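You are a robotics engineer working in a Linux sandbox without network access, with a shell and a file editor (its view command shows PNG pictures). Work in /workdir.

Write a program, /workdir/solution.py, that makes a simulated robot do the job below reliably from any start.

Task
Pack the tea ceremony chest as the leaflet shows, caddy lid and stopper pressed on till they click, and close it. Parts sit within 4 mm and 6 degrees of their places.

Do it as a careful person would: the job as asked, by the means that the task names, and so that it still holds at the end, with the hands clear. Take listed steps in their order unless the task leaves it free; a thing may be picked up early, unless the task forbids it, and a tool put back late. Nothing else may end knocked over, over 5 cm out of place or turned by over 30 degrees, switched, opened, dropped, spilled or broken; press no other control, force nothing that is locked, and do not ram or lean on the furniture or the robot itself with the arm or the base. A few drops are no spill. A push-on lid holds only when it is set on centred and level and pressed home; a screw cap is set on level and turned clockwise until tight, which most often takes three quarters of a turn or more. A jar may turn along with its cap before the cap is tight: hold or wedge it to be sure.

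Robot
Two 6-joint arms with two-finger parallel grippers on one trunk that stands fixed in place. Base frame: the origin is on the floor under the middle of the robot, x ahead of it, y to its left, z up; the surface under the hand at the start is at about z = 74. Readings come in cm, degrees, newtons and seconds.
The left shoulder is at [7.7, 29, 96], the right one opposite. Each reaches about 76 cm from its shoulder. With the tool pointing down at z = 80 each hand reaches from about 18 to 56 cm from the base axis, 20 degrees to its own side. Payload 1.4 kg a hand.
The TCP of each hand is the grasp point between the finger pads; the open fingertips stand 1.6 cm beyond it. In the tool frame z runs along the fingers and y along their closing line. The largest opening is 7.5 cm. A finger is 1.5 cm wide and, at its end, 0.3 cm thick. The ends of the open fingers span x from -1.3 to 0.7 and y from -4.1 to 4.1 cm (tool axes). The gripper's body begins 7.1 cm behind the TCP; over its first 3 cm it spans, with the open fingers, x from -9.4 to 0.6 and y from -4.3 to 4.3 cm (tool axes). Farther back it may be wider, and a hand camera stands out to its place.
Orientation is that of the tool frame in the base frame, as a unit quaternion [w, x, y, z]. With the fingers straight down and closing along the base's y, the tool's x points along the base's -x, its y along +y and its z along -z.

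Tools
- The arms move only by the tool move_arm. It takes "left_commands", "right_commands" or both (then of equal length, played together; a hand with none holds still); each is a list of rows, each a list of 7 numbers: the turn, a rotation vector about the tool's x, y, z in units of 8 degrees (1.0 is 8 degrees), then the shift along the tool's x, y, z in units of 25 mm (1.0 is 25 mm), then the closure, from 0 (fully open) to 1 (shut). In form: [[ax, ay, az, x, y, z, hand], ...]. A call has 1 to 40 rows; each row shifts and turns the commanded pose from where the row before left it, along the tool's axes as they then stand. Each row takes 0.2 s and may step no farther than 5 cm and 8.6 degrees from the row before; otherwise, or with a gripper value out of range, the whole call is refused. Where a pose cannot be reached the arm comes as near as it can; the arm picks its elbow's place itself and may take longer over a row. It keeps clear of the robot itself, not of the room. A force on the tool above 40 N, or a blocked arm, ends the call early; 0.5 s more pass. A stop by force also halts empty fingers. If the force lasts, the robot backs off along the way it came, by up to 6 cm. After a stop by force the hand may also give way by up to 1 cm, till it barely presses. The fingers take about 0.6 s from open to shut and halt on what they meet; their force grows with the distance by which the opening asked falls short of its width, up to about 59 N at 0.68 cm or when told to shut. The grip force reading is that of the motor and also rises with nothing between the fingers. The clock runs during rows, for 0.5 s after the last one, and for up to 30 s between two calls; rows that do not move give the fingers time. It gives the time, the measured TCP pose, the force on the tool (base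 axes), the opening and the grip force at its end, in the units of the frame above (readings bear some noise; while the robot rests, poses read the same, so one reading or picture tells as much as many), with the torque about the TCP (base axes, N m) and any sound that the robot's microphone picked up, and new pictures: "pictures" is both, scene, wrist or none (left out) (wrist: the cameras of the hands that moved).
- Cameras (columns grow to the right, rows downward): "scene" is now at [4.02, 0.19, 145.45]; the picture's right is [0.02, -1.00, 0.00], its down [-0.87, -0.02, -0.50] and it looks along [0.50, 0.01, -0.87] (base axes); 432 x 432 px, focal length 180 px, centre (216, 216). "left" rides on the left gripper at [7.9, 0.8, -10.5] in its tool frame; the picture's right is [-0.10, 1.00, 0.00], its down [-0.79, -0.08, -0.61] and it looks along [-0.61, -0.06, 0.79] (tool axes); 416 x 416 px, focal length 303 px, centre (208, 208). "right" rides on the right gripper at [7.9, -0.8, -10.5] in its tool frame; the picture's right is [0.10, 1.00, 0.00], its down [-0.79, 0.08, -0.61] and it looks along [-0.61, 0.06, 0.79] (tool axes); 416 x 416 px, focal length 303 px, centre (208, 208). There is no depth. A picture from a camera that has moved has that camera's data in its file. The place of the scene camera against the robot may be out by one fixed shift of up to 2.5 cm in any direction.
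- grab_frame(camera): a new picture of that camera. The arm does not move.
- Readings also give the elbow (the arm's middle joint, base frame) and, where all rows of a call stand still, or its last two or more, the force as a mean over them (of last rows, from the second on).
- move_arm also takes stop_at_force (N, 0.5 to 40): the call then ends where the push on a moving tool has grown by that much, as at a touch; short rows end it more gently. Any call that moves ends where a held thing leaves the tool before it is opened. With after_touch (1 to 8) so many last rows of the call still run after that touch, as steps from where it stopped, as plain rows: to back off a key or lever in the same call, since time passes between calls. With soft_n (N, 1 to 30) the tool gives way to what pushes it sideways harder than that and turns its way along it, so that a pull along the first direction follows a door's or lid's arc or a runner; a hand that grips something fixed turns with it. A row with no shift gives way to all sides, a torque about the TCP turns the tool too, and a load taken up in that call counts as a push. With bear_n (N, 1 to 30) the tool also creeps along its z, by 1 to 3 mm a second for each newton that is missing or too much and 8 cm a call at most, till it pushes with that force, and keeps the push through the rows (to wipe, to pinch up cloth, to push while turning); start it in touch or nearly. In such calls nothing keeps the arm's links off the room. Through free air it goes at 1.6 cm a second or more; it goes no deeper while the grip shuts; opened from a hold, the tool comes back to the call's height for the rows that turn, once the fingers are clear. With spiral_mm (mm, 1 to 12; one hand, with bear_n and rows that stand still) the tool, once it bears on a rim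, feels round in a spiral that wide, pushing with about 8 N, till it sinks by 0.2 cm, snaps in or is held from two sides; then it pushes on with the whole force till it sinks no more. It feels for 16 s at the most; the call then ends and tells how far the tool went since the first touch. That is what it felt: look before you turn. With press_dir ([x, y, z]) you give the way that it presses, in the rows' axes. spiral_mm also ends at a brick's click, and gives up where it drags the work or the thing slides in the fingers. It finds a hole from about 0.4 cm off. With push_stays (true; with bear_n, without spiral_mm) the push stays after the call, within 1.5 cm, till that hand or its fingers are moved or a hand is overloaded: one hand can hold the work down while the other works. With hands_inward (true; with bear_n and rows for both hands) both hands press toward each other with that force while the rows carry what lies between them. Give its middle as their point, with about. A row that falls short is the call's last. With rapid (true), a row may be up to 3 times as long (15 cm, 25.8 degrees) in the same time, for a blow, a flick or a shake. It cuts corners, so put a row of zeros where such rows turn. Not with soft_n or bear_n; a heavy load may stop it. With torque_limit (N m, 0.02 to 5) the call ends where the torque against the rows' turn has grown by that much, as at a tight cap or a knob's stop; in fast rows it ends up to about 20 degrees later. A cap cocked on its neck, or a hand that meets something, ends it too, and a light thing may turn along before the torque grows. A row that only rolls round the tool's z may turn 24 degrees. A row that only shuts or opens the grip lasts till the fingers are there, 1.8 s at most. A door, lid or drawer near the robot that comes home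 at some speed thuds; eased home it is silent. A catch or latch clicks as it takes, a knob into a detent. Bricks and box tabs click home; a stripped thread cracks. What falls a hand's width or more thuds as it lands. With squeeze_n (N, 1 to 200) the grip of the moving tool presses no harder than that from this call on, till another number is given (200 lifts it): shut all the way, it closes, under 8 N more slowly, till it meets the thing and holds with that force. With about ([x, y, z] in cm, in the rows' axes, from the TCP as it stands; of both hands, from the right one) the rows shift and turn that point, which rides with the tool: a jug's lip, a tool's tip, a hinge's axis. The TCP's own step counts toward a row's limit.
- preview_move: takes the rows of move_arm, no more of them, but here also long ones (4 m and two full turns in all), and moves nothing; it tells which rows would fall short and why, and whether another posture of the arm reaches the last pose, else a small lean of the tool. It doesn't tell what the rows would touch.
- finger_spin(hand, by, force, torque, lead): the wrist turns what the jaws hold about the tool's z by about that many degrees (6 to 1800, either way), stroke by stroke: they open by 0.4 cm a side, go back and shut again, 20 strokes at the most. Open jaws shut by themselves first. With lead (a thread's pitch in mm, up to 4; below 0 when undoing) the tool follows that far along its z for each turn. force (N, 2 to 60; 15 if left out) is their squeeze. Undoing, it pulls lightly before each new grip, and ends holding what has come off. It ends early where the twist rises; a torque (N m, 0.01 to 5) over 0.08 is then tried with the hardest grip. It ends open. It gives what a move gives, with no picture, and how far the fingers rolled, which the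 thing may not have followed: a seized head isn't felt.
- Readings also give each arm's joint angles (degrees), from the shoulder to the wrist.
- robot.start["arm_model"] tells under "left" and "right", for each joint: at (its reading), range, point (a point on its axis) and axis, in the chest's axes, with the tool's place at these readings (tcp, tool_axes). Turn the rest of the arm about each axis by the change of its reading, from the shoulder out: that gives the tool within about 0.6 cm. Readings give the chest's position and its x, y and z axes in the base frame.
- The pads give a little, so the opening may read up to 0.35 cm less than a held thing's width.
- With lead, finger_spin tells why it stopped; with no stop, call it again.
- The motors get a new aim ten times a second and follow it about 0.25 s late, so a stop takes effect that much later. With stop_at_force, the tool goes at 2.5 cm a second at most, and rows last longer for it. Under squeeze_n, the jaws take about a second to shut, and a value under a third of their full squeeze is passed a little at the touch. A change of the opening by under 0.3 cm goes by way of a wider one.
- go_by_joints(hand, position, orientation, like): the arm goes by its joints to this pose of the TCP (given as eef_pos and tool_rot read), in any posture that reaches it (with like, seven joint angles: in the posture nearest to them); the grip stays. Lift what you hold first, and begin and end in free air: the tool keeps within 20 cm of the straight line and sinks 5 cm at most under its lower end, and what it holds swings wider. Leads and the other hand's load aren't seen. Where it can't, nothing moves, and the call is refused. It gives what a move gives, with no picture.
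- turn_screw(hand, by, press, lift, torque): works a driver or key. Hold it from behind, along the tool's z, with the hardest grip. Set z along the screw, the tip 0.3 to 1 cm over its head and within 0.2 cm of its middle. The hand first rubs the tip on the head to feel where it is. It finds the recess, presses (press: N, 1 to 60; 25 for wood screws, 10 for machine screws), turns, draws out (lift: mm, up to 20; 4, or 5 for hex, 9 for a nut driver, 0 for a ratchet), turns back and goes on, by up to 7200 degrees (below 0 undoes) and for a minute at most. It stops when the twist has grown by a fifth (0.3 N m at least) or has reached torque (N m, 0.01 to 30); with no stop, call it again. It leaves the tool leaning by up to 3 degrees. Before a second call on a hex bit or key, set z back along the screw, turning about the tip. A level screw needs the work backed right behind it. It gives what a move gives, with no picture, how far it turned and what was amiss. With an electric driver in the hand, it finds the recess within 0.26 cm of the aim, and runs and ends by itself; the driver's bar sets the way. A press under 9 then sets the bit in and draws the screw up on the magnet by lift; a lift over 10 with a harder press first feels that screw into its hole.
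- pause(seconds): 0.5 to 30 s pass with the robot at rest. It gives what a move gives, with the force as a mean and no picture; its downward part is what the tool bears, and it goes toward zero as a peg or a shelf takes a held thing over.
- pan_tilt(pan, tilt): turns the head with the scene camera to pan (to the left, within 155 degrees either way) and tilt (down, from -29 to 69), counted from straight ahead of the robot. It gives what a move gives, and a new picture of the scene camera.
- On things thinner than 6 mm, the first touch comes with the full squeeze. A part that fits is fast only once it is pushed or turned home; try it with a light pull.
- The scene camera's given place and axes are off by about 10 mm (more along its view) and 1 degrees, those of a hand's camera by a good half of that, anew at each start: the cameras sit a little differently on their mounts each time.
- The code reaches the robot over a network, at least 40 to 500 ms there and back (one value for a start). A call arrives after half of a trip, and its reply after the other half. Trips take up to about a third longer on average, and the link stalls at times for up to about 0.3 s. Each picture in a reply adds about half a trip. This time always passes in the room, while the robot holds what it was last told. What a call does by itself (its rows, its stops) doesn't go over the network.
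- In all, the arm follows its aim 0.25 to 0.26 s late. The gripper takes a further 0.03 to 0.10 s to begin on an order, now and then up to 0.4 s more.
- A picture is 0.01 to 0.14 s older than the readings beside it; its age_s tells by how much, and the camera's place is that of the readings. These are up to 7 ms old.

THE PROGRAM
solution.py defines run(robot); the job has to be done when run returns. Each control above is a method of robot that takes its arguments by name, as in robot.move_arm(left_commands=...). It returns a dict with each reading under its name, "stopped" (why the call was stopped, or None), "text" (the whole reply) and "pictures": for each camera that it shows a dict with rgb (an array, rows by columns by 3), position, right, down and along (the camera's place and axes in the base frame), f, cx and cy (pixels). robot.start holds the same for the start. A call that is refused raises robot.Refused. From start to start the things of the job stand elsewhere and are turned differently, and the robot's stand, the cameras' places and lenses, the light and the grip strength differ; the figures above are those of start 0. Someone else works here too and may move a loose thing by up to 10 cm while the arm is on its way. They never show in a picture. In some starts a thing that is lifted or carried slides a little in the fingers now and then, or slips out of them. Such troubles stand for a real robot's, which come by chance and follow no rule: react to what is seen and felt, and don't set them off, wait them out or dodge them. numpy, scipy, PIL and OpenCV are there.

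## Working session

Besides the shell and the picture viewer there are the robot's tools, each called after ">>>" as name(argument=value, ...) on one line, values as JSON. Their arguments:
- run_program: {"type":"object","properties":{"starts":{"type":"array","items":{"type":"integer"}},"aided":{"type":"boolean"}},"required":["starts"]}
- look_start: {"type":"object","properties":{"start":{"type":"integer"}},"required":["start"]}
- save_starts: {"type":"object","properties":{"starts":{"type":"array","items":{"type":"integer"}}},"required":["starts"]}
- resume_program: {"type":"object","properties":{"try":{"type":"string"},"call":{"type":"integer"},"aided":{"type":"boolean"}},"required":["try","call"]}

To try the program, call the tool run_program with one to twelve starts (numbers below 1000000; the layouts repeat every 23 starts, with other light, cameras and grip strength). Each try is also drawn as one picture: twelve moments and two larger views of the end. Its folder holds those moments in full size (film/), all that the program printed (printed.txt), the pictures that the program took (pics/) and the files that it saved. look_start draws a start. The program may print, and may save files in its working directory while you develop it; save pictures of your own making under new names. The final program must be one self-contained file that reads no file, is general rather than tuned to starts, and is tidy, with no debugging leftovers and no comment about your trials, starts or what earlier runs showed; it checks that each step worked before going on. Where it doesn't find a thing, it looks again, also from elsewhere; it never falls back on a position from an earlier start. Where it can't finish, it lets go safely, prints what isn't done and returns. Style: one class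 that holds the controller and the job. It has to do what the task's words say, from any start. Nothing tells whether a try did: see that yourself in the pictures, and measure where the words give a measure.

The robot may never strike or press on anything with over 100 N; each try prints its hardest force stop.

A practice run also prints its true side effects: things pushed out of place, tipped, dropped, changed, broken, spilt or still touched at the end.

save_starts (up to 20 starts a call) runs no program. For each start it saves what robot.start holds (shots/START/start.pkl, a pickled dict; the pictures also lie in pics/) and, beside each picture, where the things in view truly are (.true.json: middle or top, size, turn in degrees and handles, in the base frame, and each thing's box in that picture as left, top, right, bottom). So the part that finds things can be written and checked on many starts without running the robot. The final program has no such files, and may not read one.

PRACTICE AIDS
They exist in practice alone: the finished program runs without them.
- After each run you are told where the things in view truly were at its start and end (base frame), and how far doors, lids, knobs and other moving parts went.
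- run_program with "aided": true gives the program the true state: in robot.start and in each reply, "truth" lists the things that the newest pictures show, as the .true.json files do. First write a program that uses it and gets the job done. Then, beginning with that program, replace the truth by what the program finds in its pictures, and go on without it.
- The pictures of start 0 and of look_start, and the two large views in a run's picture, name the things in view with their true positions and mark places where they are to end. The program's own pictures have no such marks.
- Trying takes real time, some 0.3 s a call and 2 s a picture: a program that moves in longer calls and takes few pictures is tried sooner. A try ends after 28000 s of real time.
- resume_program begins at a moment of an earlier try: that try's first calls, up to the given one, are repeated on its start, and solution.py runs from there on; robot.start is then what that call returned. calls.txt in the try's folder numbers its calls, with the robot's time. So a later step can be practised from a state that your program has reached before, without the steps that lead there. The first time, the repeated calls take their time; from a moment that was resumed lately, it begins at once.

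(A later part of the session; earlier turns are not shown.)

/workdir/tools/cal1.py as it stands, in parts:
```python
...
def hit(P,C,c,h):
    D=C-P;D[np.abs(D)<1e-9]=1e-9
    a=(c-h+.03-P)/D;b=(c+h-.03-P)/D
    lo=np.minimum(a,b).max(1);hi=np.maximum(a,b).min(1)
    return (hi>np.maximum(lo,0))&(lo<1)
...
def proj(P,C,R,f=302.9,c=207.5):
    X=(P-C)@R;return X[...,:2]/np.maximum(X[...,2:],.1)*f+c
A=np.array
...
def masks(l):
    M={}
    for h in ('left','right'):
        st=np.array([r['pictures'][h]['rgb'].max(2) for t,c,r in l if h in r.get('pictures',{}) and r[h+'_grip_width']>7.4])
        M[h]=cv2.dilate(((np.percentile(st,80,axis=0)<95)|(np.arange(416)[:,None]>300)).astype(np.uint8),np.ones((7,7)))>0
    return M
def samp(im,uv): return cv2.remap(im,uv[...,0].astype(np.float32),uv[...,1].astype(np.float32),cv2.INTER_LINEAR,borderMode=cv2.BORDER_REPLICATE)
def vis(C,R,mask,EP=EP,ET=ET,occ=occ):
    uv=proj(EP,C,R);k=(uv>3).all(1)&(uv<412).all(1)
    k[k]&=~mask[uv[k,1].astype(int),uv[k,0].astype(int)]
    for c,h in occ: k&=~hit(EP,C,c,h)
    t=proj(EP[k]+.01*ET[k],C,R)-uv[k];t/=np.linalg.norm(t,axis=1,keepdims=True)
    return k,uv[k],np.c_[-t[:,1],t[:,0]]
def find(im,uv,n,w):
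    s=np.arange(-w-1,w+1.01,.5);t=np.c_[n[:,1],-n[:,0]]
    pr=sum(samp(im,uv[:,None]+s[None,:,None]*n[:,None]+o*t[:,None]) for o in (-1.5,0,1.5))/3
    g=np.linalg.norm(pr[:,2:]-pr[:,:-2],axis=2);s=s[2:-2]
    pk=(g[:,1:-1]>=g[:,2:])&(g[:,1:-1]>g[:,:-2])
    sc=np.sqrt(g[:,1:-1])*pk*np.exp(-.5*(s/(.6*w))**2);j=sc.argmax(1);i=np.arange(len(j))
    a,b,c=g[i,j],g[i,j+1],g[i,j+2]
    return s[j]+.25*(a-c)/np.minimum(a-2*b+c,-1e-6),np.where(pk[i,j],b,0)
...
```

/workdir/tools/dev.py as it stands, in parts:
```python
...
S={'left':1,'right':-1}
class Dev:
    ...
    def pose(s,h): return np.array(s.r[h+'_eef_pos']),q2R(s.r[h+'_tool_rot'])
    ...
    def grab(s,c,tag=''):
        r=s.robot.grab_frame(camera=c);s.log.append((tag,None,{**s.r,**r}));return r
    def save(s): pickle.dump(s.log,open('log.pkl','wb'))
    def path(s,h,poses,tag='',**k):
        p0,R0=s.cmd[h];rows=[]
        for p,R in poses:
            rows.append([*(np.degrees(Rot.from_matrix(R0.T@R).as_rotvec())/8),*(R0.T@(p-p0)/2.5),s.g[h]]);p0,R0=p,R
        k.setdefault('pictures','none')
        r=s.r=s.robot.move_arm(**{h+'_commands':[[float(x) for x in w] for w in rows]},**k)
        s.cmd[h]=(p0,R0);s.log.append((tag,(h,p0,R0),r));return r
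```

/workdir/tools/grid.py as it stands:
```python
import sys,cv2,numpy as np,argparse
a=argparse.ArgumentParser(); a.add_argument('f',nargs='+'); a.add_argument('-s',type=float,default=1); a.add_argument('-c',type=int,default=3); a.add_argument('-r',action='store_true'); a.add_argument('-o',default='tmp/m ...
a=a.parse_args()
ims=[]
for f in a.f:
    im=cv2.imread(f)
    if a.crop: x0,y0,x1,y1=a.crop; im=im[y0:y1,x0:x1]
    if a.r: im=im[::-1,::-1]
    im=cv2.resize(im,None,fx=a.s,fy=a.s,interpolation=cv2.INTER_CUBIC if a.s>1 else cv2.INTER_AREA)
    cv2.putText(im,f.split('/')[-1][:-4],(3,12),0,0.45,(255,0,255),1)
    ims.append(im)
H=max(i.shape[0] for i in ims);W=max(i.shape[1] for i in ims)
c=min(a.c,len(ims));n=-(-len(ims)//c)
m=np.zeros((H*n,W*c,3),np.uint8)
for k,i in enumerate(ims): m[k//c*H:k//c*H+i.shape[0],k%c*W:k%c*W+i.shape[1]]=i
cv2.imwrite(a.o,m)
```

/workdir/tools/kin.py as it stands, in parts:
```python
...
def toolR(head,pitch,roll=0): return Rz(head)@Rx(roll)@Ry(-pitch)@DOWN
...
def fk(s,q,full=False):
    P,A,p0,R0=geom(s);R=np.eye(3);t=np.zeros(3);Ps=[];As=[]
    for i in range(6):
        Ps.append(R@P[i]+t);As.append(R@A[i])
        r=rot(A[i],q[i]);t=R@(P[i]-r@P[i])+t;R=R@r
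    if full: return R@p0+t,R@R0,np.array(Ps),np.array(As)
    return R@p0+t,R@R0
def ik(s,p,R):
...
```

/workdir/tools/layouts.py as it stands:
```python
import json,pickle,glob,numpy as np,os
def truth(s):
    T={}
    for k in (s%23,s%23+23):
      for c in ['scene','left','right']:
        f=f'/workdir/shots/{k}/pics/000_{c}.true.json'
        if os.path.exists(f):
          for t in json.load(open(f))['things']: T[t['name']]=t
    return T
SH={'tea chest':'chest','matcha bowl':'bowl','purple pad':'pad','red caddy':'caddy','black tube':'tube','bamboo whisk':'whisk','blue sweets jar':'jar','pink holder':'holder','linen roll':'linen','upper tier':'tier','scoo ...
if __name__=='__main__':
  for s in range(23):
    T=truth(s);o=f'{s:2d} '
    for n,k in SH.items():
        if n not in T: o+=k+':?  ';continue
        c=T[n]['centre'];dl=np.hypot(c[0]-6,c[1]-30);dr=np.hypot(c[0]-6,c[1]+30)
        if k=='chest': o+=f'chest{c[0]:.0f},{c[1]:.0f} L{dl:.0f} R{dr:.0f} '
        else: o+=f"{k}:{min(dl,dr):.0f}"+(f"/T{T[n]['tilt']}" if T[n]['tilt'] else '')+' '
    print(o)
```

>>> run_program(starts=[2], aided=true)

```text
start 2: the program ran to its end; ended at 75 s after 59 calls; force stops 0; side effects: none; picture: runs/009_start2/film.png
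truly, at the start (base frame, cm): tea chest middle [53.0, 2.0, 79.3], turned -90.0 degrees; matcha bowl middle [51.3, -17.5, 77.8], turned -90.0 degrees; purple pad middle [31.9, -27.4, 75.4], turned 138.0 degrees; red caddy middle [43.9, -31.4, 76.6], turned 148.0 degrees; black tube middle [59.1, -39.4, 76.5], turned 101.0 degrees; bamboo whisk middle [41.9, -24.7, 78.4], turned 21.0 degrees; blue sweets jar middle [55.7, -25.9, 77.5], turned 77.0 degrees; pink holder middle [32.0, 26.6, 77.0], turned -1.0 degrees; linen roll middle [28.5, -18.9, 78.0], turned 17.0 degrees; upper tier middle [53.0, 27.2, 76.6], turned -90.0 degrees; scoop case middle [38.5, 33.2, 75.8], turned 74.0 degrees; folded hand fan middle [25.6, 26.6, 74.9], turned 85.0 degrees; chest lid middle [35.0, 2.0, 76.3], turned -90.0 degrees; caddy lid middle [41.5, -39.4, 75.0], turned -33.0 degrees; straw stopper middle [35.8, -22.3, 76.1], turned -92.0 degrees; green work board middle [44.5, 2.0, 74.9], turned -90.0 degrees
truly, at the end (base frame, cm): tea chest middle [53.0, 2.0, 79.3], turned -90.0 degrees; matcha bowl middle [51.3, -17.5, 77.8], turned -90.0 degrees; purple pad middle [31.9, -27.4, 75.4], turned 138.0 degrees; bamboo whisk middle [41.9, -24.7, 78.4], turned 21.0 degrees; blue sweets jar middle [55.7, -25.9, 77.5], turned 77.0 degrees; pink holder middle [32.0, 26.6, 77.0], turned -1.0 degrees; linen roll middle [28.5, -18.9, 78.0], turned 17.0 degrees; upper tier middle [53.0, 27.2, 76.6], turned -90.0 degrees; scoop case middle [38.5, 33.2, 75.8], turned 74.0 degrees; folded hand fan middle [25.6, 26.6, 74.9], turned 85.0 degrees; chest lid middle [35.0, 2.0, 76.3], turned -90.0 degrees; green work board middle [44.5, 2.0, 74.9], turned -90.0 degrees; tea ceremony chest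 leaflet middle [77.1, 9.4, 87.3], turned -89.0 degrees
UNREACH  left [32.13  3.04 86.01] 11 14 [38.59 57.96 53.6  88.57 80.81 30.14]
48 own left cmd [35.  2. 86.] err [-3.91  4.51 11.47] [ 1.38  0.8  -7.68] dq [ -2.77 -18.18   1.97  15.91  -1.6    4.93] [-3.1, 0.8, -1.1] 7.5 
49 own left cmd [35.  2. 86.] err [-3.9   4.51 11.47] [ 1.38  0.8  -7.45] dq [ -2.77 -18.18   1.97  15.91  -1.6    4.73] [-2.9, 0.5, -0.2] 5.6 
50 own left cmd [35.  2. 86.] err [-3.89  4.51 11.47] [ 1.38  0.8  -7.57] dq [ -2.77 -18.18   1.97  15.91  -1.6    4.73] [-1.0, 1.0, 0.2] 3.81 
51 own left cmd [35.  2. 86.] err [-3.88  4.51 11.47] [ 1.49  0.8  -7.57] dq [ -2.77 -18.18   1.97  15.91  -1.6    4.73] [-1.8, 0.7, -0.3] 1.9 
52 own left cmd [35.  2. 86.] err [-3.88  4.51 11.47] [ 1.49  0.8  -7.57] dq [ -2.87 -18.18   1.97  15.91  -1.6    4.73] [-1.7, 0.5, 0.0] 0.0 
55 own right cmd [35.  2. 86.] err [-1.01 -4.61  0.14] [1.38 2.41 5.74] dq [-4.27 -7.51 13.16 -2.95 -0.6   1.53] [-3.7, -3.6, 0.1] 7.5 
56 own right cmd [35.  2. 86.] err [-1.   -4.6   0.14] [1.38 2.41 5.74] dq [-4.17 -7.51 13.06 -2.95 -0.6   1.53] [-3.3, -3.4, -0.2] 5.6 
57 own right cmd [35.  2. 86.] err [-0.96 -4.56  0.11] [1.26 2.29 5.74] dq [-4.17 -7.41 13.06 -3.05 -0.6   1.53] [-2.7, -2.4, 0.7] 3.81 
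58 own right cmd [35.  2. 86.] err [-0.93 -4.54  0.13] [1.15 2.18 5.73] dq [-4.17 -7.41 13.06 -3.15 -0.6   1.53] [-1.4, -2.0, 0.3] 1.9 
59 own right cmd [35.  2. 86.] err [-0.9  -4.54  0.12] [1.15 2.29 5.74] dq [-4.27 -7.31 12.96 -3.15 -0.6   1.53] [-3.6, -2.8, -0.1] 0.0
```

```bash
cd /workdir; python3 tools/grid.py $(ls runs/009_start2/pics/*.png | grep -v 000_ | awk 'NR==2||NR==5||NR==8||NR==12||NR==16||NR==17||NR==19||NR==22||NR==23||NR==25||NR==27||NR==30')  -s 0.9 -c 4 -r
```

```text
(no output)
```

View /workdir/tmp/m.png

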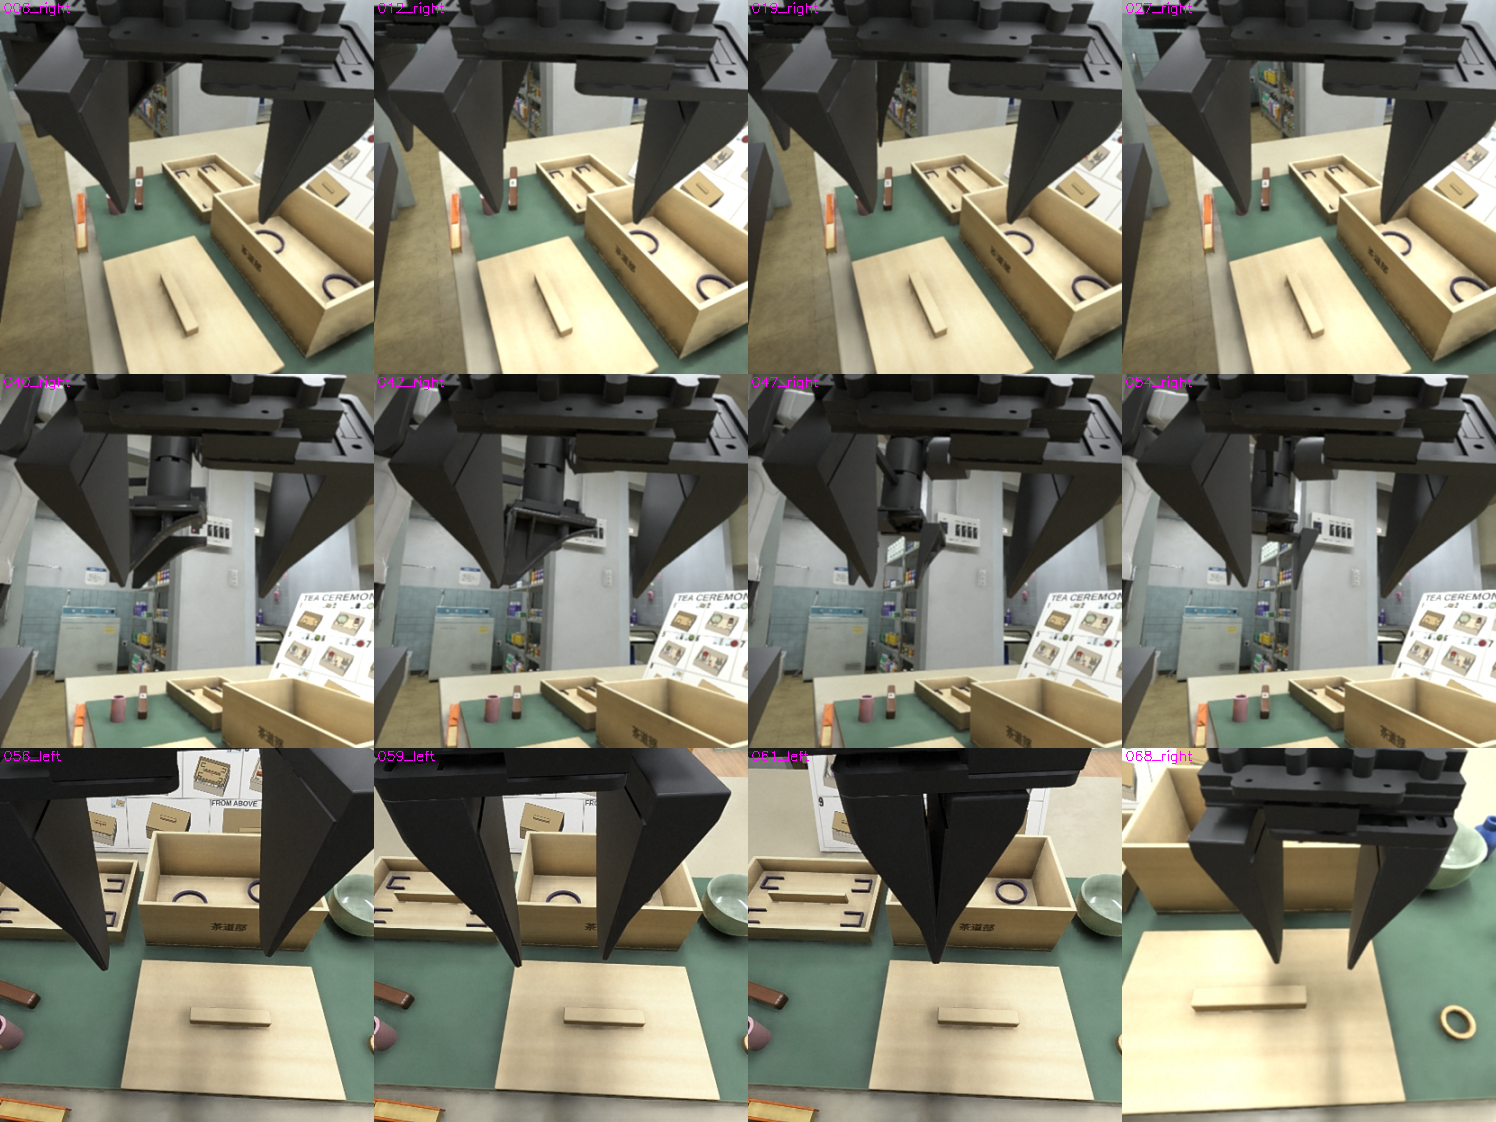

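```bash
cd /workdir; python3 - <<'E'
import pickle,sys,numpy as np
np.set_printoptions(precision=2,suppress=True)
l=pickle.load(open('runs/009_start2/log.pkl','rb'))
base=set(l[0][2].keys())
for i,(t,c,r) in enumerate(l):
    if c is None: continue
    ex=[x for x in r['text'].split('\n') if x.split(':')[0] not in base and 'allow' not in x]
    if ex or i<6: print(i,c[0],np.array(r[c[0]+'_eef_pos'])-c[1],c[1],ex,r['stopped'],set(r)-base)
E
```

```text
1 right [-0.97 -4.39 -0.09] [33.16 -3.05 98.79] ['right hand out of reach, approached as far as the arm can: row 15 (row 15: the arm would meet the other arm; short by 1.1 cm and 2.0 degrees)'] None {'right hand out of reach, approached as far as the arm can', "right joints allow a turn about the tool's z of"}
2 left [-9.66  3.07 14.19] [36.15  2.96 85.  ] ['left hand out of reach, approached as far as the arm can: row 1 (row 1: the arm would meet the other arm; short by 0.9 cm and 7.0 degrees)'] None {'left hand out of reach, approached as far as the arm can', "left joints allow a turn about the tool's z of"}
4 left [-8.97  1.87 14.03] [35.51  3.41 85.  ] ['left_mean force: [2.8, -2.76, 1.2]', 'right_mean force: [-2.18, -1.96, -1.3]'] None {"left joints allow a turn about the tool's z of", 'left_mean force', 'right_mean force'}
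6 left [-7.63  1.23 13.99] [34.74  3.48 85.  ] ['left_mean force: [3.04, -2.76, 1.62]', 'right_mean force: [-2.54, -1.82, -1.28]'] None {"left joints allow a turn about the tool's z of", 'left_mean force', 'right_mean force'}
8 left [-6.32  1.62 14.04] [34.04  3.15 85.  ] ['left hand out of reach, approached as far as the arm can: row 4 (row 4: joint 6 at its end (1 is at the shoulder); short by 0.1 cm and 6.0 degrees)'] None {'left hand out of reach, approached as far as the arm can', "left joints allow a turn about the tool's z of"}
10 left [-5.85  2.29 14.03] [33.59  2.51 85.  ] ['left hand out of reach, approached as far as the arm can: row 1 (row 1: joint 6 at its end (1 is at the shoulder); short by 0.1 cm and 6.0 degrees)'] None {'left hand out of reach, approached as far as the arm can', "left joints allow a turn about the tool's z of"}
12 left [-5.77  3.16 13.97] [33.52  1.74 85.  ] ['left hand out of reach, approached as far as the arm can: row 1 (row 1: joint 6 at its end (1 is at the shoulder); short by 0.1 cm and 6.0 degrees)'] None {'left hand out of reach, approached as far as the arm can', "left joints allow a turn about the tool's z of"}
14 left [-5.99  4.01 13.99] [33.85  1.04 85.  ] ['left hand out of reach, approached as far as the arm can: row 1 (row 1: joint 6 at its end (1 is at the shoulder); short by 0.1 cm and 6.0 degrees)'] None {'left hand out of reach, approached as far as the arm can', "left joints allow a turn about the tool's z of"}
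16 left [-6.54  4.49 13.99] [34.49  0.59 85.  ] ['left hand out of reach, approached as far as the arm can: row 1 (row 1: joint 6 at its end (1 is at the shoulder); short by 0.1 cm and 6.0 degrees)'] None {'left hand out of reach, approached as far as the arm can', "left joints allow a turn about the tool's z of"}
19 left [-6.24  5.11 13.8 ] [35.31  1.89 84.74] ['left_mean force: [5.1, -1.57, 1.16]', 'right_mean force: [-2.87, -2.54, -1.11]'] None {"left joints allow a turn about the tool's z of", 'left_mean force', 'right_mean force'}
21 left [-6.48  4.73 14.06] [35.31  1.89 84.74] ['left_mean force: [1.83, -0.98, 0.62]', 'right_mean force: [-2.35, -1.82, -1.07]'] None {"left joints allow a turn about the tool's z of", 'left_mean force', 'right_mean force'}
23 left [-6.52  4.47 14.29] [33.85  1.04 85.  ] ['left_mean force: [-1.49, 0.91, -1.14]', 'right_mean force: [-2.02, -1.76, -1.41]'] None {"left joints allow a turn about the tool's z of", 'left_mean force', 'right_mean force'}
25 left [-6.76  3.66 14.27] [34.04  3.15 85.  ] ['left hand out of reach, approached as far as the arm can: row 8 (row 8: the arm would meet the other arm; short by 0.1 cm and 4.0 degrees)'] None {'left hand out of reach, approached as far as the arm can', "left joints allow a turn about the tool's z of"}
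27 left [-8.88  3.84 14.27] [36.15  2.96 85.  ] ['left hand out of reach, approached as far as the arm can: row 1 (row 1: the arm would meet the other arm; short by 0.2 cm and 7.0 degrees)'] None {'left hand out of reach, approached as far as the arm can', "left joints allow a turn about the tool's z of"}
29 left [-3.48  3.79 10.98] [33.  2. 92.] ['left hand out of reach, approached as far as the arm can: row 14 (row 14: joint 4, 6 at its end (1 is at the shoulder); short by 0.4 cm and 6.0 degrees)'] None {'left hand out of reach, approached as far as the arm can', "left joints allow a turn about the tool's z of"}
31 left [-5.63  4.39 11.32] [34.15  2.96 88.  ] ['left_mean force: [2.7, -2.92, 1.81]', 'right_mean force: [1.7, -0.15, 1.13]'] None {"left joints allow a turn about the tool's z of", 'left_mean force', 'right_mean force'}
33 left [-5.63  3.25 11.3 ] [33.51  3.41 88.  ] ['left_mean force: [1.04, -1.26, 0.44]', 'right_mean force: [1.33, -0.24, 0.65]'] None {"left joints allow a turn about the tool's z of", 'left_mean force', 'right_mean force'}
35 left [-5.08  2.34 11.16] [32.74  3.48 88.  ] ['left_mean force: [1.14, -1.52, 0.42]', 'right_mean force: [1.33, -0.27, 1.07]'] None {"left joints allow a turn about the tool's z of", 'left_mean force', 'right_mean force'}
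37 left [-4.26  1.92 11.14] [32.04  3.15 88.  ] ['left_mean force: [3.05, -3.71, 1.7]', 'right_mean force: [1.25, -0.12, 1.55]'] None {"left joints allow a turn about the tool's z of", 'left_mean force', 'right_mean force'}
39 left [-3.2   2.04 11.18] [31.59  2.51 88.  ] ['left_mean force: [3.51, -2.75, 1.94]', 'right_mean force: [0.98, -0.28, 1.07]'] None {"left joints allow a turn about the tool's z of", 'left_mean force', 'right_mean force'}
41 left [-2.5   2.81 11.14] [31.52  1.74 88.  ] ['left hand out of reach, approached as far as the arm can: row 4 (row 4: joint 6 at its end (1 is at the shoulder); short by 0.1 cm and 6.0 degrees)'] None {'left hand out of reach, approached as far as the arm can', "left joints allow a turn about the tool's z of"}
43 left [-2.88  3.52 11.15] [31.85  1.04 88.  ] ['left hand out of reach, approached as far as the arm can: row 1 (row 1: joint 6 at its end (1 is at the shoulder); short by 0.1 cm and 6.0 degrees)'] None {'left hand out of reach, approached as far as the arm can', "left joints allow a turn about the tool's z of"}
45 left [-3.42  4.05 11.13] [32.49  0.59 88.  ] ['left hand out of reach, approached as far as the arm can: row 1 (row 1: joint 6 at its end (1 is at the shoulder); short by 0.1 cm and 6.0 degrees)'] None {'left hand out of reach, approached as far as the arm can', "left joints allow a turn about the tool's z of"}
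48 left [-3.91  4.51 11.47] [35.  2. 86.] ['left_mean force: [-3.0, 1.57, -1.56]', 'right_mean force: [1.16, -0.12, 0.78]'] None {"left joints allow a turn about the tool's z of", 'left_mean force', 'right_mean force'}
49 left [-3.9   4.51 11.47] [35.  2. 86.] ['left_mean force: [-1.8, 1.0, -0.66]', 'right_mean force: [1.14, -0.13, 0.8]'] None {"left joints allow a turn about the tool's z of", 'left_mean force', 'right_mean force'}
50 left [-3.89  4.51 11.47] [35.  2. 86.] ['left_mean force: [-1.08, 0.48, -0.38]', 'right_mean force: [1.08, -0.51, 0.86]'] None {"left joints allow a turn about the tool's z of", 'left_mean force', 'right_mean force'}
51 left [-3.88  4.51 11.47] [35.  2. 86.] ['left_mean force: [-1.43, 0.63, -0.46]', 'right_mean force: [0.89, -0.08, 0.65]'] None {"left joints allow a turn about the tool's z of", 'left_mean force', 'right_mean force'}
52 left [-3.88  4.51 11.47] [35.  2. 86.] ['left_mean force: [-1.39, 0.77, -0.41]', 'right_mean force: [1.14, -0.05, 0.45]'] None {"left joints allow a turn about the tool's z of", 'left_mean force', 'right_mean force'}
53 left [ -2.1  -11.32   5.09] [28. 35. 98.] ['left hand out of reach, approached as far as the arm can: row 7 (row 7: joint 4 at its end (1 is at the shoulder); short by 1.5 cm and 0.0 degrees)'] None {'left hand out of reach, approached as far as the arm can', "left joints allow a turn about the tool's z of"}
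55 right [-1.01 -4.61  0.14] [35.  2. 86.] ['left_mean force: [2.11, -1.16, 1.29]', 'right_mean force: [-3.58, -3.48, -0.29]'] None {'left_mean force', "right joints allow a turn about the tool's z of", 'right_mean force'}
56 right [-1.   -4.6   0.14] [35.  2. 86.] ['left_mean force: [2.06, -1.1, 1.19]', 'right_mean force: [-2.69, -2.95, -0.16]'] None {'left_mean force', "right joints allow a turn about the tool's z of", 'right_mean force'}
57 right [-0.96 -4.56  0.11] [35.  2. 86.] ['left_mean force: [2.08, -1.32, 1.18]', 'right_mean force: [-3.01, -2.54, 0.27]'] None {'left_mean force', "right joints allow a turn about the tool's z of", 'right_mean force'}
58 right [-0.93 -4.54  0.13] [35.  2. 86.] ['left_mean force: [2.1, -1.0, 1.11]', 'right_mean force: [-1.68, -1.57, 0.23]'] None {'left_mean force', "right joints allow a turn about the tool's z of", 'right_mean force'}
59 right [-0.9  -4.54  0.12] [35.  2. 86.] ['left_mean force: [1.94, -0.89, 0.76]', 'right_mean force: [-3.29, -3.07, -0.07]'] None {'left_mean force', "right joints allow a turn about the tool's z of", 'right_mean force'}
```

```bash
cd /workdir
cat > tools/rect.py <<'E'
from cal1 import *
l=pickle.load(open('runs/006_start2/log.pkl','rb'));M=masks(l);out=pickle.load(open('tmp/cal2.pkl','rb'))
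from scipy.optimize import least_squares
V=[(cv2.GaussianBlur(l[i][2]['pictures'][h]['rgb'].astype(np.float32),(0,0),.6),M[h],C,R,h) for i,h,C,R,cov,fr in out if fr>.75]
def sweep(c,half,z,res=.025):
    xs=np.arange(half[0],-half[0],-res);ys=np.arange(half[1],-half[1],-res)
    G=np.stack([*np.meshgrid(xs+c[0],ys+c[1],indexing='ij'),np.full((len(xs),len(ys)),z)],-1);acc=0;W=0
    for im,m,C,R,h in V:
        uv=proj(G,C,R);w=(samp(np.pad((~m)[1:-1,1:-1],1).astype(np.float32),uv)>.99)
        g=G[::8,::8];k=np.ones(g.shape[:2],bool)
        for cc,hh in occ: k&=~hit(g.reshape(-1,3),C,cc,hh).reshape(k.shape)
        w=w*cv2.resize(k.astype(np.float32),w.shape[::-1])*((C[2]-z)/np.linalg.norm(G-C,axis=2)**1.3)**10
        acc=acc+samp(im,uv)*w[...,None];W=W+w
    return acc/(W[...,None]+1e-20)
def pfit(gen,x0,ws=(4,3,2,2),V=V):
    x=A(x0,float)
    for w in ws:
        obs=[]
        for im,m,C,R,h in V:
            P,T,v=gen(x,C);k,uv,n=vis(C,R,m,P,T)
            if k.sum()<3: continue
            d,g=find(im,uv,n,w);obs.append((C,R,k,uv+d[:,None]*n,n,g/np.sqrt(g*g+200)*v[k]))
        f=lambda x:np.concatenate([((proj(gen(x,C)[0][k],C,R)-u)*n).sum(1)*g for C,R,k,u,n,g in obs])
        r=least_squares(f,x,loss='cauchy',f_scale=w*.25);x=r.x
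    return x,np.median(np.abs(r.fun[r.fun!=0]))
ph=np.arange(0,6.28,.2);U=np.c_[np.cos(ph),np.sin(ph),0*ph];Tn=np.c_[-np.sin(ph),np.cos(ph),0*ph]
def ring(x,C):
    cx,cy,ri,ro,z0,z1=x;c=A([cx+53,cy+2,0]);near=U@(C-c)>0
    return np.vstack([c+U*ro+np.where(near,z0,z1)[:,None]*[0,0,1],c+U*ri+np.where(near,z1,z0)[:,None]*[0,0,1]]),np.vstack([Tn,Tn]),np.ones(2*len(U))
def seg(a,b,n=10): t=(np.arange(n)+.5)[:,None]/n;a=A(a);b=A(b);return a+(b-a)*t,np.tile((b-a)/np.linalg.norm(b-a),(n,1))
def cat(L): return np.vstack([a for (a,b),v in L]),np.vstack([b for (a,b),v in L]),np.concatenate([np.full(len(a),float(v)) for (a,b),v in L])
def rect(x,C):
    cx,cy,hx,hy,z=x
    return cat([(seg([cx+s*hx,cy-hy,z],[cx+s*hx,cy+hy,z]),1) for s in(-1,1)]+[(seg([cx-hx,cy+s*hy,z],[cx+hx,cy+s*hy,z]),1) for s in(-1,1)])
def bar(x,C):
    cx,cy,hx,hy,z0,z1=x
    return cat([(seg([cx+s*hx,cy-hy,z],[cx+s*hx,cy+hy,z]),j or s*(C[0]-cx)>hx+4) for s in(-1,1) for j,z in enumerate((z0,z1))]+[(seg([cx-hx,cy+s*hy,z],[cx+hx,cy+s*hy,z],3),j or s*(C[1]-cy)>hy+4) for s in(-1,1) for j,z in enumerate((z0,z1))])
def cradle(x,C):
    cx,cy,wi,wo,li,lo,l0,z0,z1=x;L=[]
    for e in(-1,1):
        for s in(-1,1):
            nr=s*(C[0]-cx)>1.2
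            L+=[(seg([cx+s*wo,cy+e*l0,z0 if nr else z1],[cx+s*wo,cy+e*lo,z0 if nr else z1],4),1),(seg([cx+s*wi,cy+e*l0,z1 if nr else z0],[cx+s*wi,cy+e*li,z1 if nr else z0],4),1)]
            z=z1 if e*(C[1]-cy)>6.5 else z0;L+=[(seg([cx+s*wi,cy+e*l0,z],[cx+s*wo,cy+e*l0,z],1),1)]
        nr=e*(C[1]-cy)>8.8
        L+=[(seg([cx-wo,cy+e*lo,z0 if nr else z1],[cx+wo,cy+e*lo,z0 if nr else z1],4),1),(seg([cx-wi,cy+e*li,z1 if nr else z0],[cx+wi,cy+e*li,z1 if nr else z0],4),1)]
    return cat(L)
if __name__=='__main__':
    m=np.hstack([sweep([53,27.2],[8,11.5],75.7,.03),sweep([53,2],[8,11.5],75.8,.03)])
    cv2.imwrite('tmp/m.png',m[:,:,::-1]);print(m.shape)
E
python3 tools/rect.py
```

```text
(534, 1534, 3)[ WARN:0@3.822] global loadsave.cpp:1063 imwrite_ Unsupported depth image for selected encoder is fallbacked to CV_8U.
```

View /workdir/tmp/m.png

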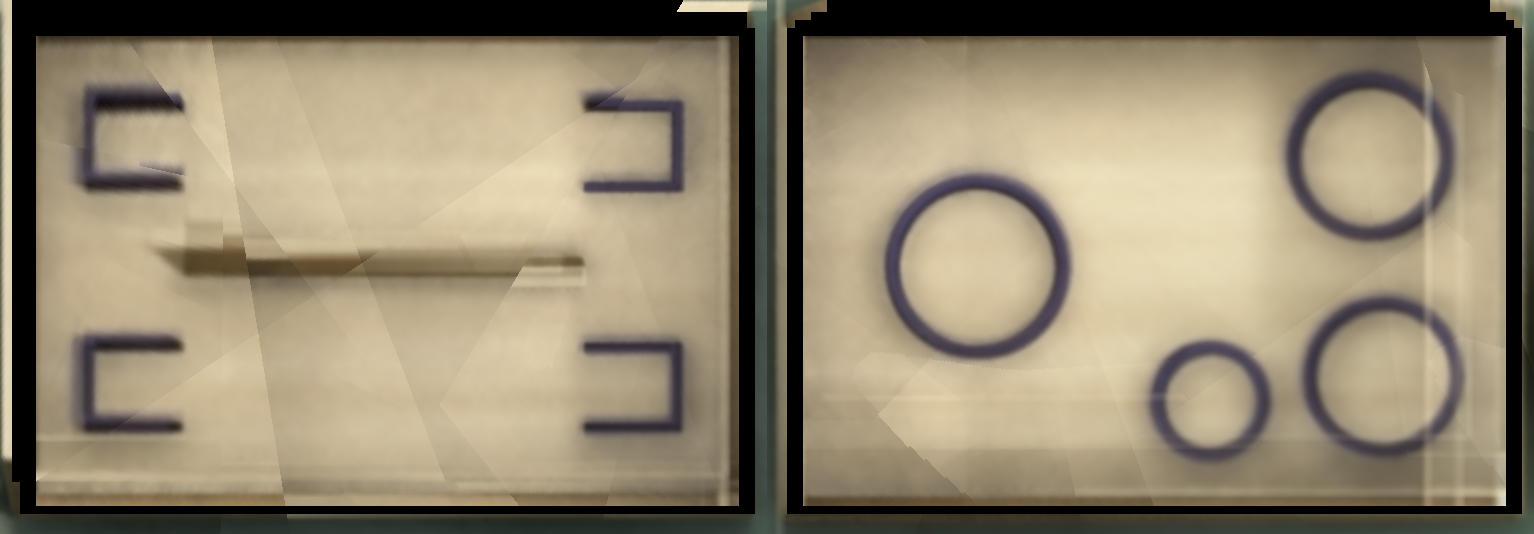

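```bash
cd /workdir; cat > tools/rect2.py <<'E'
from rect import *
for x in ([0,5.2,2.4,2.75],[3.3,-6.6,2.15,2.5],[-3.3,-7,2.05,2.4],[-4,-1.8,1.45,1.8]): print('ring',*pfit(ring,x+[75.6,75.9]))
for cx in (56.6,49.4): print('cradle',*pfit(cradle,[cx,27.2,1.05,1.35,8.65,8.95,6,75.5,75.9]))
print('tierbar',*pfit(bar,[53,27.2,.3,6,75.5,77.3],(6,5,4,3,2)))
print('lidbar',*pfit(bar,[35,2,.5,3.5,76.2,77.6],(6,5,4,3,2)))
print('lid',*pfit(rect,[35,2,7.5,11.1,76.2]))
print('chest o',*pfit(rect,[53,2,7.5,11.1,83.6]))
print('chest i',*pfit(rect,[53,2,6.9,10.5,83.6]))
print('chest f',*pfit(rect,[53,2,6.9,10.5,75.6]))
print('tier o',*pfit(rect,[53,27.2,7.5,11.1,78.2]))
print('tier i',*pfit(rect,[53,27.2,6.9,10.5,78.2]))
print('tier f',*pfit(rect,[53,27.2,6.9,10.5,75.5]))
print('board',*pfit(rect,[44.5,2,17,37,75]))
m=sweep([40,-22],[15,15],75.3,.04);cv2.imwrite('tmp/m.png',m[:,:,::-1].astype(np.uint8))
E
python3 tools/rect2.py
```

```text
ring [-0.01  5.2   2.33  2.74 75.72 76.24] 0.2076190603834701
ring [ 3.28 -6.59  2.09  2.48 75.7  76.21] 0.23704223895211696
ring [-3.3  -6.99  2.    2.39 75.68 76.24] 0.21773389838957488
ring [-4.01 -1.79  1.39  1.78 75.69 76.25] 0.24875386640755148
cradle [56.6  27.22  1.04  1.36  8.66  8.97  6.06 75.7  76.13] 0.1310744331297995
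cradle [49.39 27.21  1.05  1.35  8.66  8.97  6.03 75.72 76.16] 0.11019760387460556
tierbar [52.72 27.28  0.    6.03 75.69 77.48] 0.07782278251144269
lidbar [35.01  2.01  0.75  4.44 77.51 77.51] 0.19498685976902674
lid [35.    2.    7.49 11.1  76.2 ] 0.11317364513084117
chest o [53.    2.    7.5  11.1  83.61] 0.14128079501074173
chest i [53.    2.02  6.93 10.54 83.6 ] 0.1593311947719691
chest f [52.98  2.02  6.87 10.48 75.7 ] 0.16952133166233807
tier o [53.   27.2   7.51 11.12 78.21] 0.11219268272820995
tier i [52.99 27.2   6.87 10.48 78.2 ] 0.11731668186006813
tier f [52.99 27.2   6.79 10.39 75.66] 0.12608590851419557
board [44.47  2.   16.95 36.99 75.01] 0.1559437530547423
```

View /workdir/tmp/m.png

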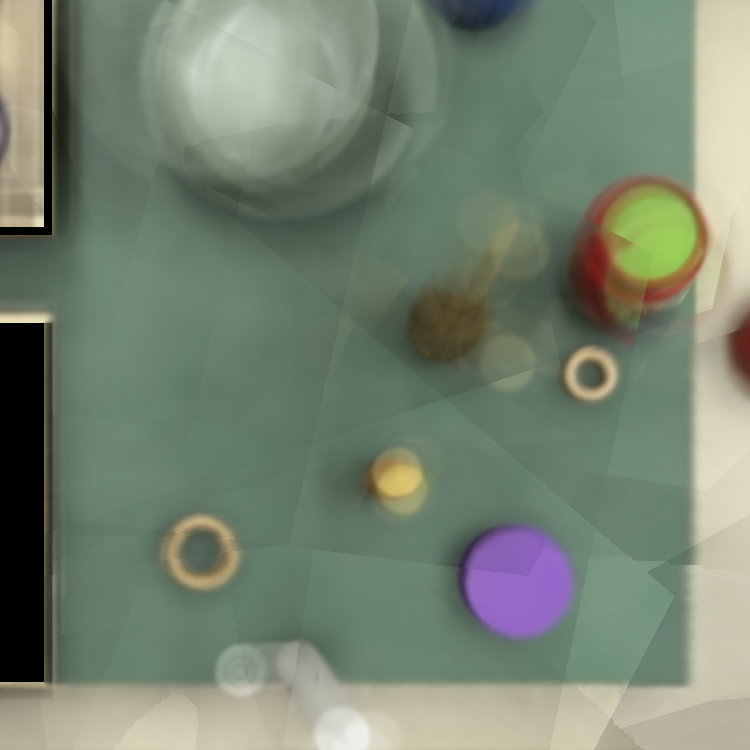

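```bash
cd /workdir
cat > src/e5.py <<'E'
CAM=np.array([7.9,0,-10.5])
OFF={'left':np.array([-.24,.82,-.83,.95,.37,.46]),'right':np.array([.05,.22,.09,-.19,.37,1.8])}
DB=np.array([.3,.9,.7,.7,.45,.45]);BI=np.array([0,.2,0,.1,0,0])
def view(target,dist,head,pitch,ang=25):
    R=toolR(head,pitch);v=np.array([-np.sin(np.radians(ang)),0,np.cos(np.radians(ang))])
    return np.array(target)-R@(v*dist+CAM),R
class D(Dev):
    def q(s,h): return ik(S[h],*s.pose(h))
    def true(s,h): return fk(S[h],s.q(h)+OFF[h])
    def mv(s,h,p,R,step=4,tag='',**k):
        p=np.array(p,float);p0,R0=s.true(h);rv=Rot.from_matrix(R0.T@R).as_rotvec()
        n=int(max(1,np.ceil(np.linalg.norm(p-p0)/step),np.ceil(np.degrees(np.linalg.norm(rv))/6)))
        q0=s.q(h);lead=ik(S[h],*s.cmd[h])-q0;P=[]
        for t in np.linspace(0,1,n+1)[1:]:
            q=ik(S[h],p0+(p-p0)*t,R0@Rot.from_rotvec(rv*t).as_matrix())-OFF[h];dq=q-q0;q0=q
            lead=np.where(np.abs(dq)>.06,np.sign(dq)*DB-BI,lead);a=fk(S[h],q+lead)
            b=P[-1] if P else s.cmd[h];r2=Rot.from_matrix(b[1].T@a[1]).as_rotvec()
            if np.linalg.norm(a[0]-b[0])>4.9 or np.linalg.norm(r2)>.148: P.append(((a[0]+b[0])/2,b[1]@Rot.from_rotvec(r2/2).as_matrix()))
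            P.append(a)
        r=s.path(h,P,tag,**k)
        sh=[r[x] for x in r if 'out of reach' in x]
        if sh or r['stopped']: print('!!',sh,r['stopped']);s.cmd[h]=s.pose(h)
        return s.true(h)[0]-p
    def servo(s,h,p,R,n=2,**k):
        print(h[0],' '.join(str(s.mv(h,p,R,**k)) for i in range(n)))
    def grip(s,h,w,**k):
        s.g[h]=1-w/7.5;t=s.r['clock'];r=s.path(h,[s.cmd[h]],'grip',**k);print('grip',w,r[h+'_grip_width'],r[h+'_finger_force'],'t %.1f'%(r['clock']-t))
def run(robot):
    d=D(robot)
    def show(h,c,R,w,sp,sR,name,sq=15):
        o='left' if h=='right' else 'right';c=np.array(c);print(name)
        d.g[h]=1-w/7.5;d.mv(h,[c[0],c[1],90],R);d.servo(h,c+[0,0,4],R,2);d.grab(h,'pre '+name);d.servo(h,c,R,2,step=1.5);d.grip(h,0,squeeze_n=sq)
        d.mv(h,[c[0],c[1],92],R);d.mv(h,sp,sR);d.grab(h,'own '+name);d.grab(o,'side '+name)
        d.mv(h,[c[0],c[1],92],R);d.servo(h,c+[0,0,1],R,1);d.servo(h,c+[0,0,-.4],R,1,step=.5);print(d.r[h+'_wrist_force']);d.servo(h,c,R,1);d.grip(h,w);d.mv(h,[c[0],c[1],90],R)
    try:
        sp=np.array([36,-8,92.])
        d.mv('left',[30,25,98],toolR(0,10));d.mv('left',*view(sp-[0,0,1],25,-75,66,22))
        show('right',[35.8,-22.3,77.75],toolR(20,0),4,sp,toolR(60,0),'stopper')
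        show('right',[41.5,-39.4,75.85],toolR(-20,0),7,sp,toolR(15,0),'cap')
        show('right',[43.9,-31.4,77.8],toolR(-40,0),7,sp,toolR(105,0),'caddy')
        show('right',[41.9,-24.7,81],toolR(20,0),4,sp,toolR(-60,0),'whisk')
        show('right',[55.7,-25.9,77.3],toolR(-10,20),5.6,sp,toolR(15,20),'jar')
        show('right',[51.3-4.6,-17.5,80.6],toolR(90,0),3,sp+[-4,-2,1],toolR(90,0),'bowl',40)
        sp=np.array([38,14,92.]);d.mv('left',[35,15,94],toolR(-30,10))
        d.mv('right',*view(sp-[0,0,1],34,80,66,22))
        show('left',[35,2,78],toolR(-90,0),4,sp,toolR(-90,0),'lid',200)
        show('left',[53,27.2,77.5],toolR(-90,0),4,sp,toolR(-90,0),'tier',200)
        d.mv('right',[28,-40,98],toolR(0,10))
        R=toolR(-90,0);c=np.array([45.8,8,83.5]);d.mv('left',c+[0,0,5],R);d.servo('left',c,R);d.grip('left',0);d.servo('left',c-[1.5,0,0],R,1,step=.3);print(d.r['left_wrist_force']);d.servo('left',c,R,1);d.grip('left',4);d.mv('left',c+[0,0,8],R)
    finally: d.save()
E
cat tools/kin.py tools/dev.py src/e5.py > solution.py
```

```text
(no output)
```

>>> run_program(starts=[2], aided=true)

```text
start 2: the program ran to its end; ended at 195 s after 149 calls; force stops 0; side effects: none; picture: runs/010_start2/film.png
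truly, at the start (base frame, cm): tea chest middle [53.0, 2.0, 79.3], turned -90.0 degrees; matcha bowl middle [51.3, -17.5, 77.8], turned -90.0 degrees; purple pad middle [31.9, -27.4, 75.4], turned 138.0 degrees; red caddy middle [43.9, -31.4, 76.6], turned 148.0 degrees; black tube middle [59.1, -39.4, 76.5], turned 101.0 degrees; bamboo whisk middle [41.9, -24.7, 78.4], turned 21.0 degrees; blue sweets jar middle [55.7, -25.9, 77.5], turned 77.0 degrees; pink holder middle [32.0, 26.6, 77.0], turned -1.0 degrees; linen roll middle [28.5, -18.9, 78.0], turned 17.0 degrees; upper tier middle [53.0, 27.2, 76.6], turned -90.0 degrees; scoop case middle [38.5, 33.2, 75.8], turned 74.0 degrees; folded hand fan middle [25.6, 26.6, 74.9], turned 85.0 degrees; chest lid middle [35.0, 2.0, 76.3], turned -90.0 degrees; caddy lid middle [41.5, -39.4, 75.0], turned -33.0 degrees; straw stopper middle [35.8, -22.3, 76.1], turned -92.0 degrees; green work board middle [44.5, 2.0, 74.9], turned -90.0 degrees
truly, at the end (base frame, cm): tea chest middle [52.2, 2.1, 79.3], turned -91.0 degrees; matcha bowl middle [50.5, -17.8, 77.8], turned -82.0 degrees; purple pad middle [31.9, -27.4, 75.4], turned 138.0 degrees; red caddy middle [43.9, -31.4, 76.6], turned 149.0 degrees; black tube middle [59.1, -39.4, 76.5], turned 101.0 degrees; bamboo whisk middle [41.9, -24.7, 78.4], turned 19.0 degrees; blue sweets jar middle [55.5, -26.1, 77.5], turned 77.0 degrees; pink holder middle [32.0, 26.6, 77.0], turned -1.0 degrees; linen roll middle [28.5, -18.9, 78.0], turned 17.0 degrees; upper tier middle [52.4, 27.0, 76.6], turned -91.0 degrees; folded hand fan middle [25.6, 26.6, 74.9], turned 85.0 degrees; chest lid middle [35.0, 2.0, 76.3], turned -90.0 degrees; caddy lid middle [41.6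, -39.4, 75.0], turned -32.0 degrees; straw stopper middle [35.3, -22.8, 76.1], turned -91.0 degrees; green work board middle [44.5, 2.0, 74.9], turned -90.0 degrees; tea ceremony chest leaflet middle [77.1, 9.4, 87.3], turned -89.0 degrees
  0.15 -0.14]
grip 7 6.98 0.0 t 1.0
caddy
r [-0.05 -0.14 -0.24] [-0.14  0.13 -0.01]
r [-0.17  0.13 -0.12] [-0.08 -0.03  0.01]
grip 0 4.45 10.4 t 2.4
r [-0.03 -0.07 -0.17]
r [ 0.01 -0.04  0.36]
[0.8, -0.4, 4.4]
r [ 0.01 -0.09  0.1 ]
grip 7 6.94 0.1 t 1.0
whisk
r [ 0.02 -0.06 -0.07] [-0.09  0.14  0.01]
r [-0.06 -0.05 -0.15] [-0.02 -0.03 -0.12]
grip 0 1.73 9.8 t 2.4
r [-0.03 -0.04  0.  ]
r [-0.04  0.01  0.17]
[0.9, -0.6, 3.4]
r [-0.08 -0.07 -0.13]
grip 4 4.03 0.1 t 1.5
jar
r [ 0.05 -0.03  0.01] [ 0.15 -0.03  0.05]
r [-0.04 -0.03 -0.06] [-0.05  0.14  0.01]
grip 0 3.71 11.4 t 2.2
r [-0.2  -0.17 -0.2 ]
r [-0.29  0.04  0.3 ]
[-2.7, -0.2, 3.4]
r [-0.23  0.04  0.03]
grip 5.6 5.62 0.1 t 1.0
bowl
r [0.02 0.11 0.06] [-0.02 -0.1  -0.13]
r [-0.02 -0.11  0.  ] [0.54 0.29 0.02]
grip 0 0.5 35.3 t 2.3
r [-0.3   0.06 -0.25]
r [-0.38 -0.19  0.93]
[-2.9, 1.5, 8.8]
r [-0.43  0.01  0.59]
grip 3 3.06 0.1 t 1.8
lid
!! ['row 11 (row 11: the arm would meet the other arm; short by 1.2 cm and 6.0 degrees)'] None
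!! ['row 1 (row 1: the arm would meet the other arm; short by 3.8 cm and 3.0 degrees)'] None
!! ['row 1 (row 1: the arm would meet the other arm; short by 3.8 cm and 3.0 degrees)'] None
l [0.33 1.85 8.77] [0.32 1.85 8.77]
!! ['row 1 (row 1: the arm would meet the other arm; short by 2.3 cm and 2.0 degrees)'] None
!! ['row 1 (row 1: the arm would meet the other arm; short by 2.2 cm and 2.0 degrees)'] None
l [ 0.32  1.84 12.76] [ 0.32  1.84 12.76]
grip 0 0.0 45.5 t 1.0
!! ['row 1 (row 1: the arm would meet the other arm; short by 2.4 cm and 7.0 degrees)'] None
!! ['row 4 (row 4: the arm would meet the other arm; short by 1.3 cm and 0.0 degrees)'] None
!! ['row 1 (row 1: the arm would meet the other arm; short by 3.8 cm and 1.0 degrees)'] None
l [ 0.31  0.72 12.55]
!! ['row 1 (row 1: the arm would meet the other arm; short by 1.3 cm and 1.0 degrees)'] None
l [ 0.31  0.72 13.95]
[-2.1, 2.7, -0.8]
!! ['row 1 (row 1: the arm would meet the other arm; short by 4.2 cm and 1.0 degrees)'] None
l [ 0.31  0.71 13.55]
grip 4 3.98 0.0 t 1.5
!! ['row 1 (row 1: the arm would meet the other arm; short by 2.7 cm and 1.0 degrees)'] None
tier
l [-0.78 -0.2  -0.19] [-0.48 -0.3  -0.16]
l [-0.96 -0.24 -0.34] [-0.7  -0.24 -0.35]
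grip 0 0.54 58.8 t 1.0
l [-1.11 -0.4  -0.63]
l [-0.74 -0.39  0.21]
[-6.2, 0.7, 3.0]
l [-0.73 -0.37 -0.16]
grip 4 3.95 0.2 t 1.9
l [-1.06 -0.32 -0.33] [-0.49 -0.65  0.16]
grip 0 0.58 59.1 t 1.1
l [ 0.75 -0.35  0.22]
[3.8, -2.8, 1.9]
l [-0.68 -0.41  0.3 ]
grip 4 3.97 0.1 t 1.4
```

```bash
cd /workdir; python3 tools/grid.py $(ls runs/010_start2/pics/*.png | grep -v 000_ | awk 'NR%3==0')  -s 1.2 -c 4 -r --crop 50 0 366 330; python3 tools/grid.py $(ls runs/010_start2/pics/*.png | grep -v 000_ | awk 'NR%3==2')  -s .8 -c 4 -r -o tmp/m2.png
```

```text
(no output)
```

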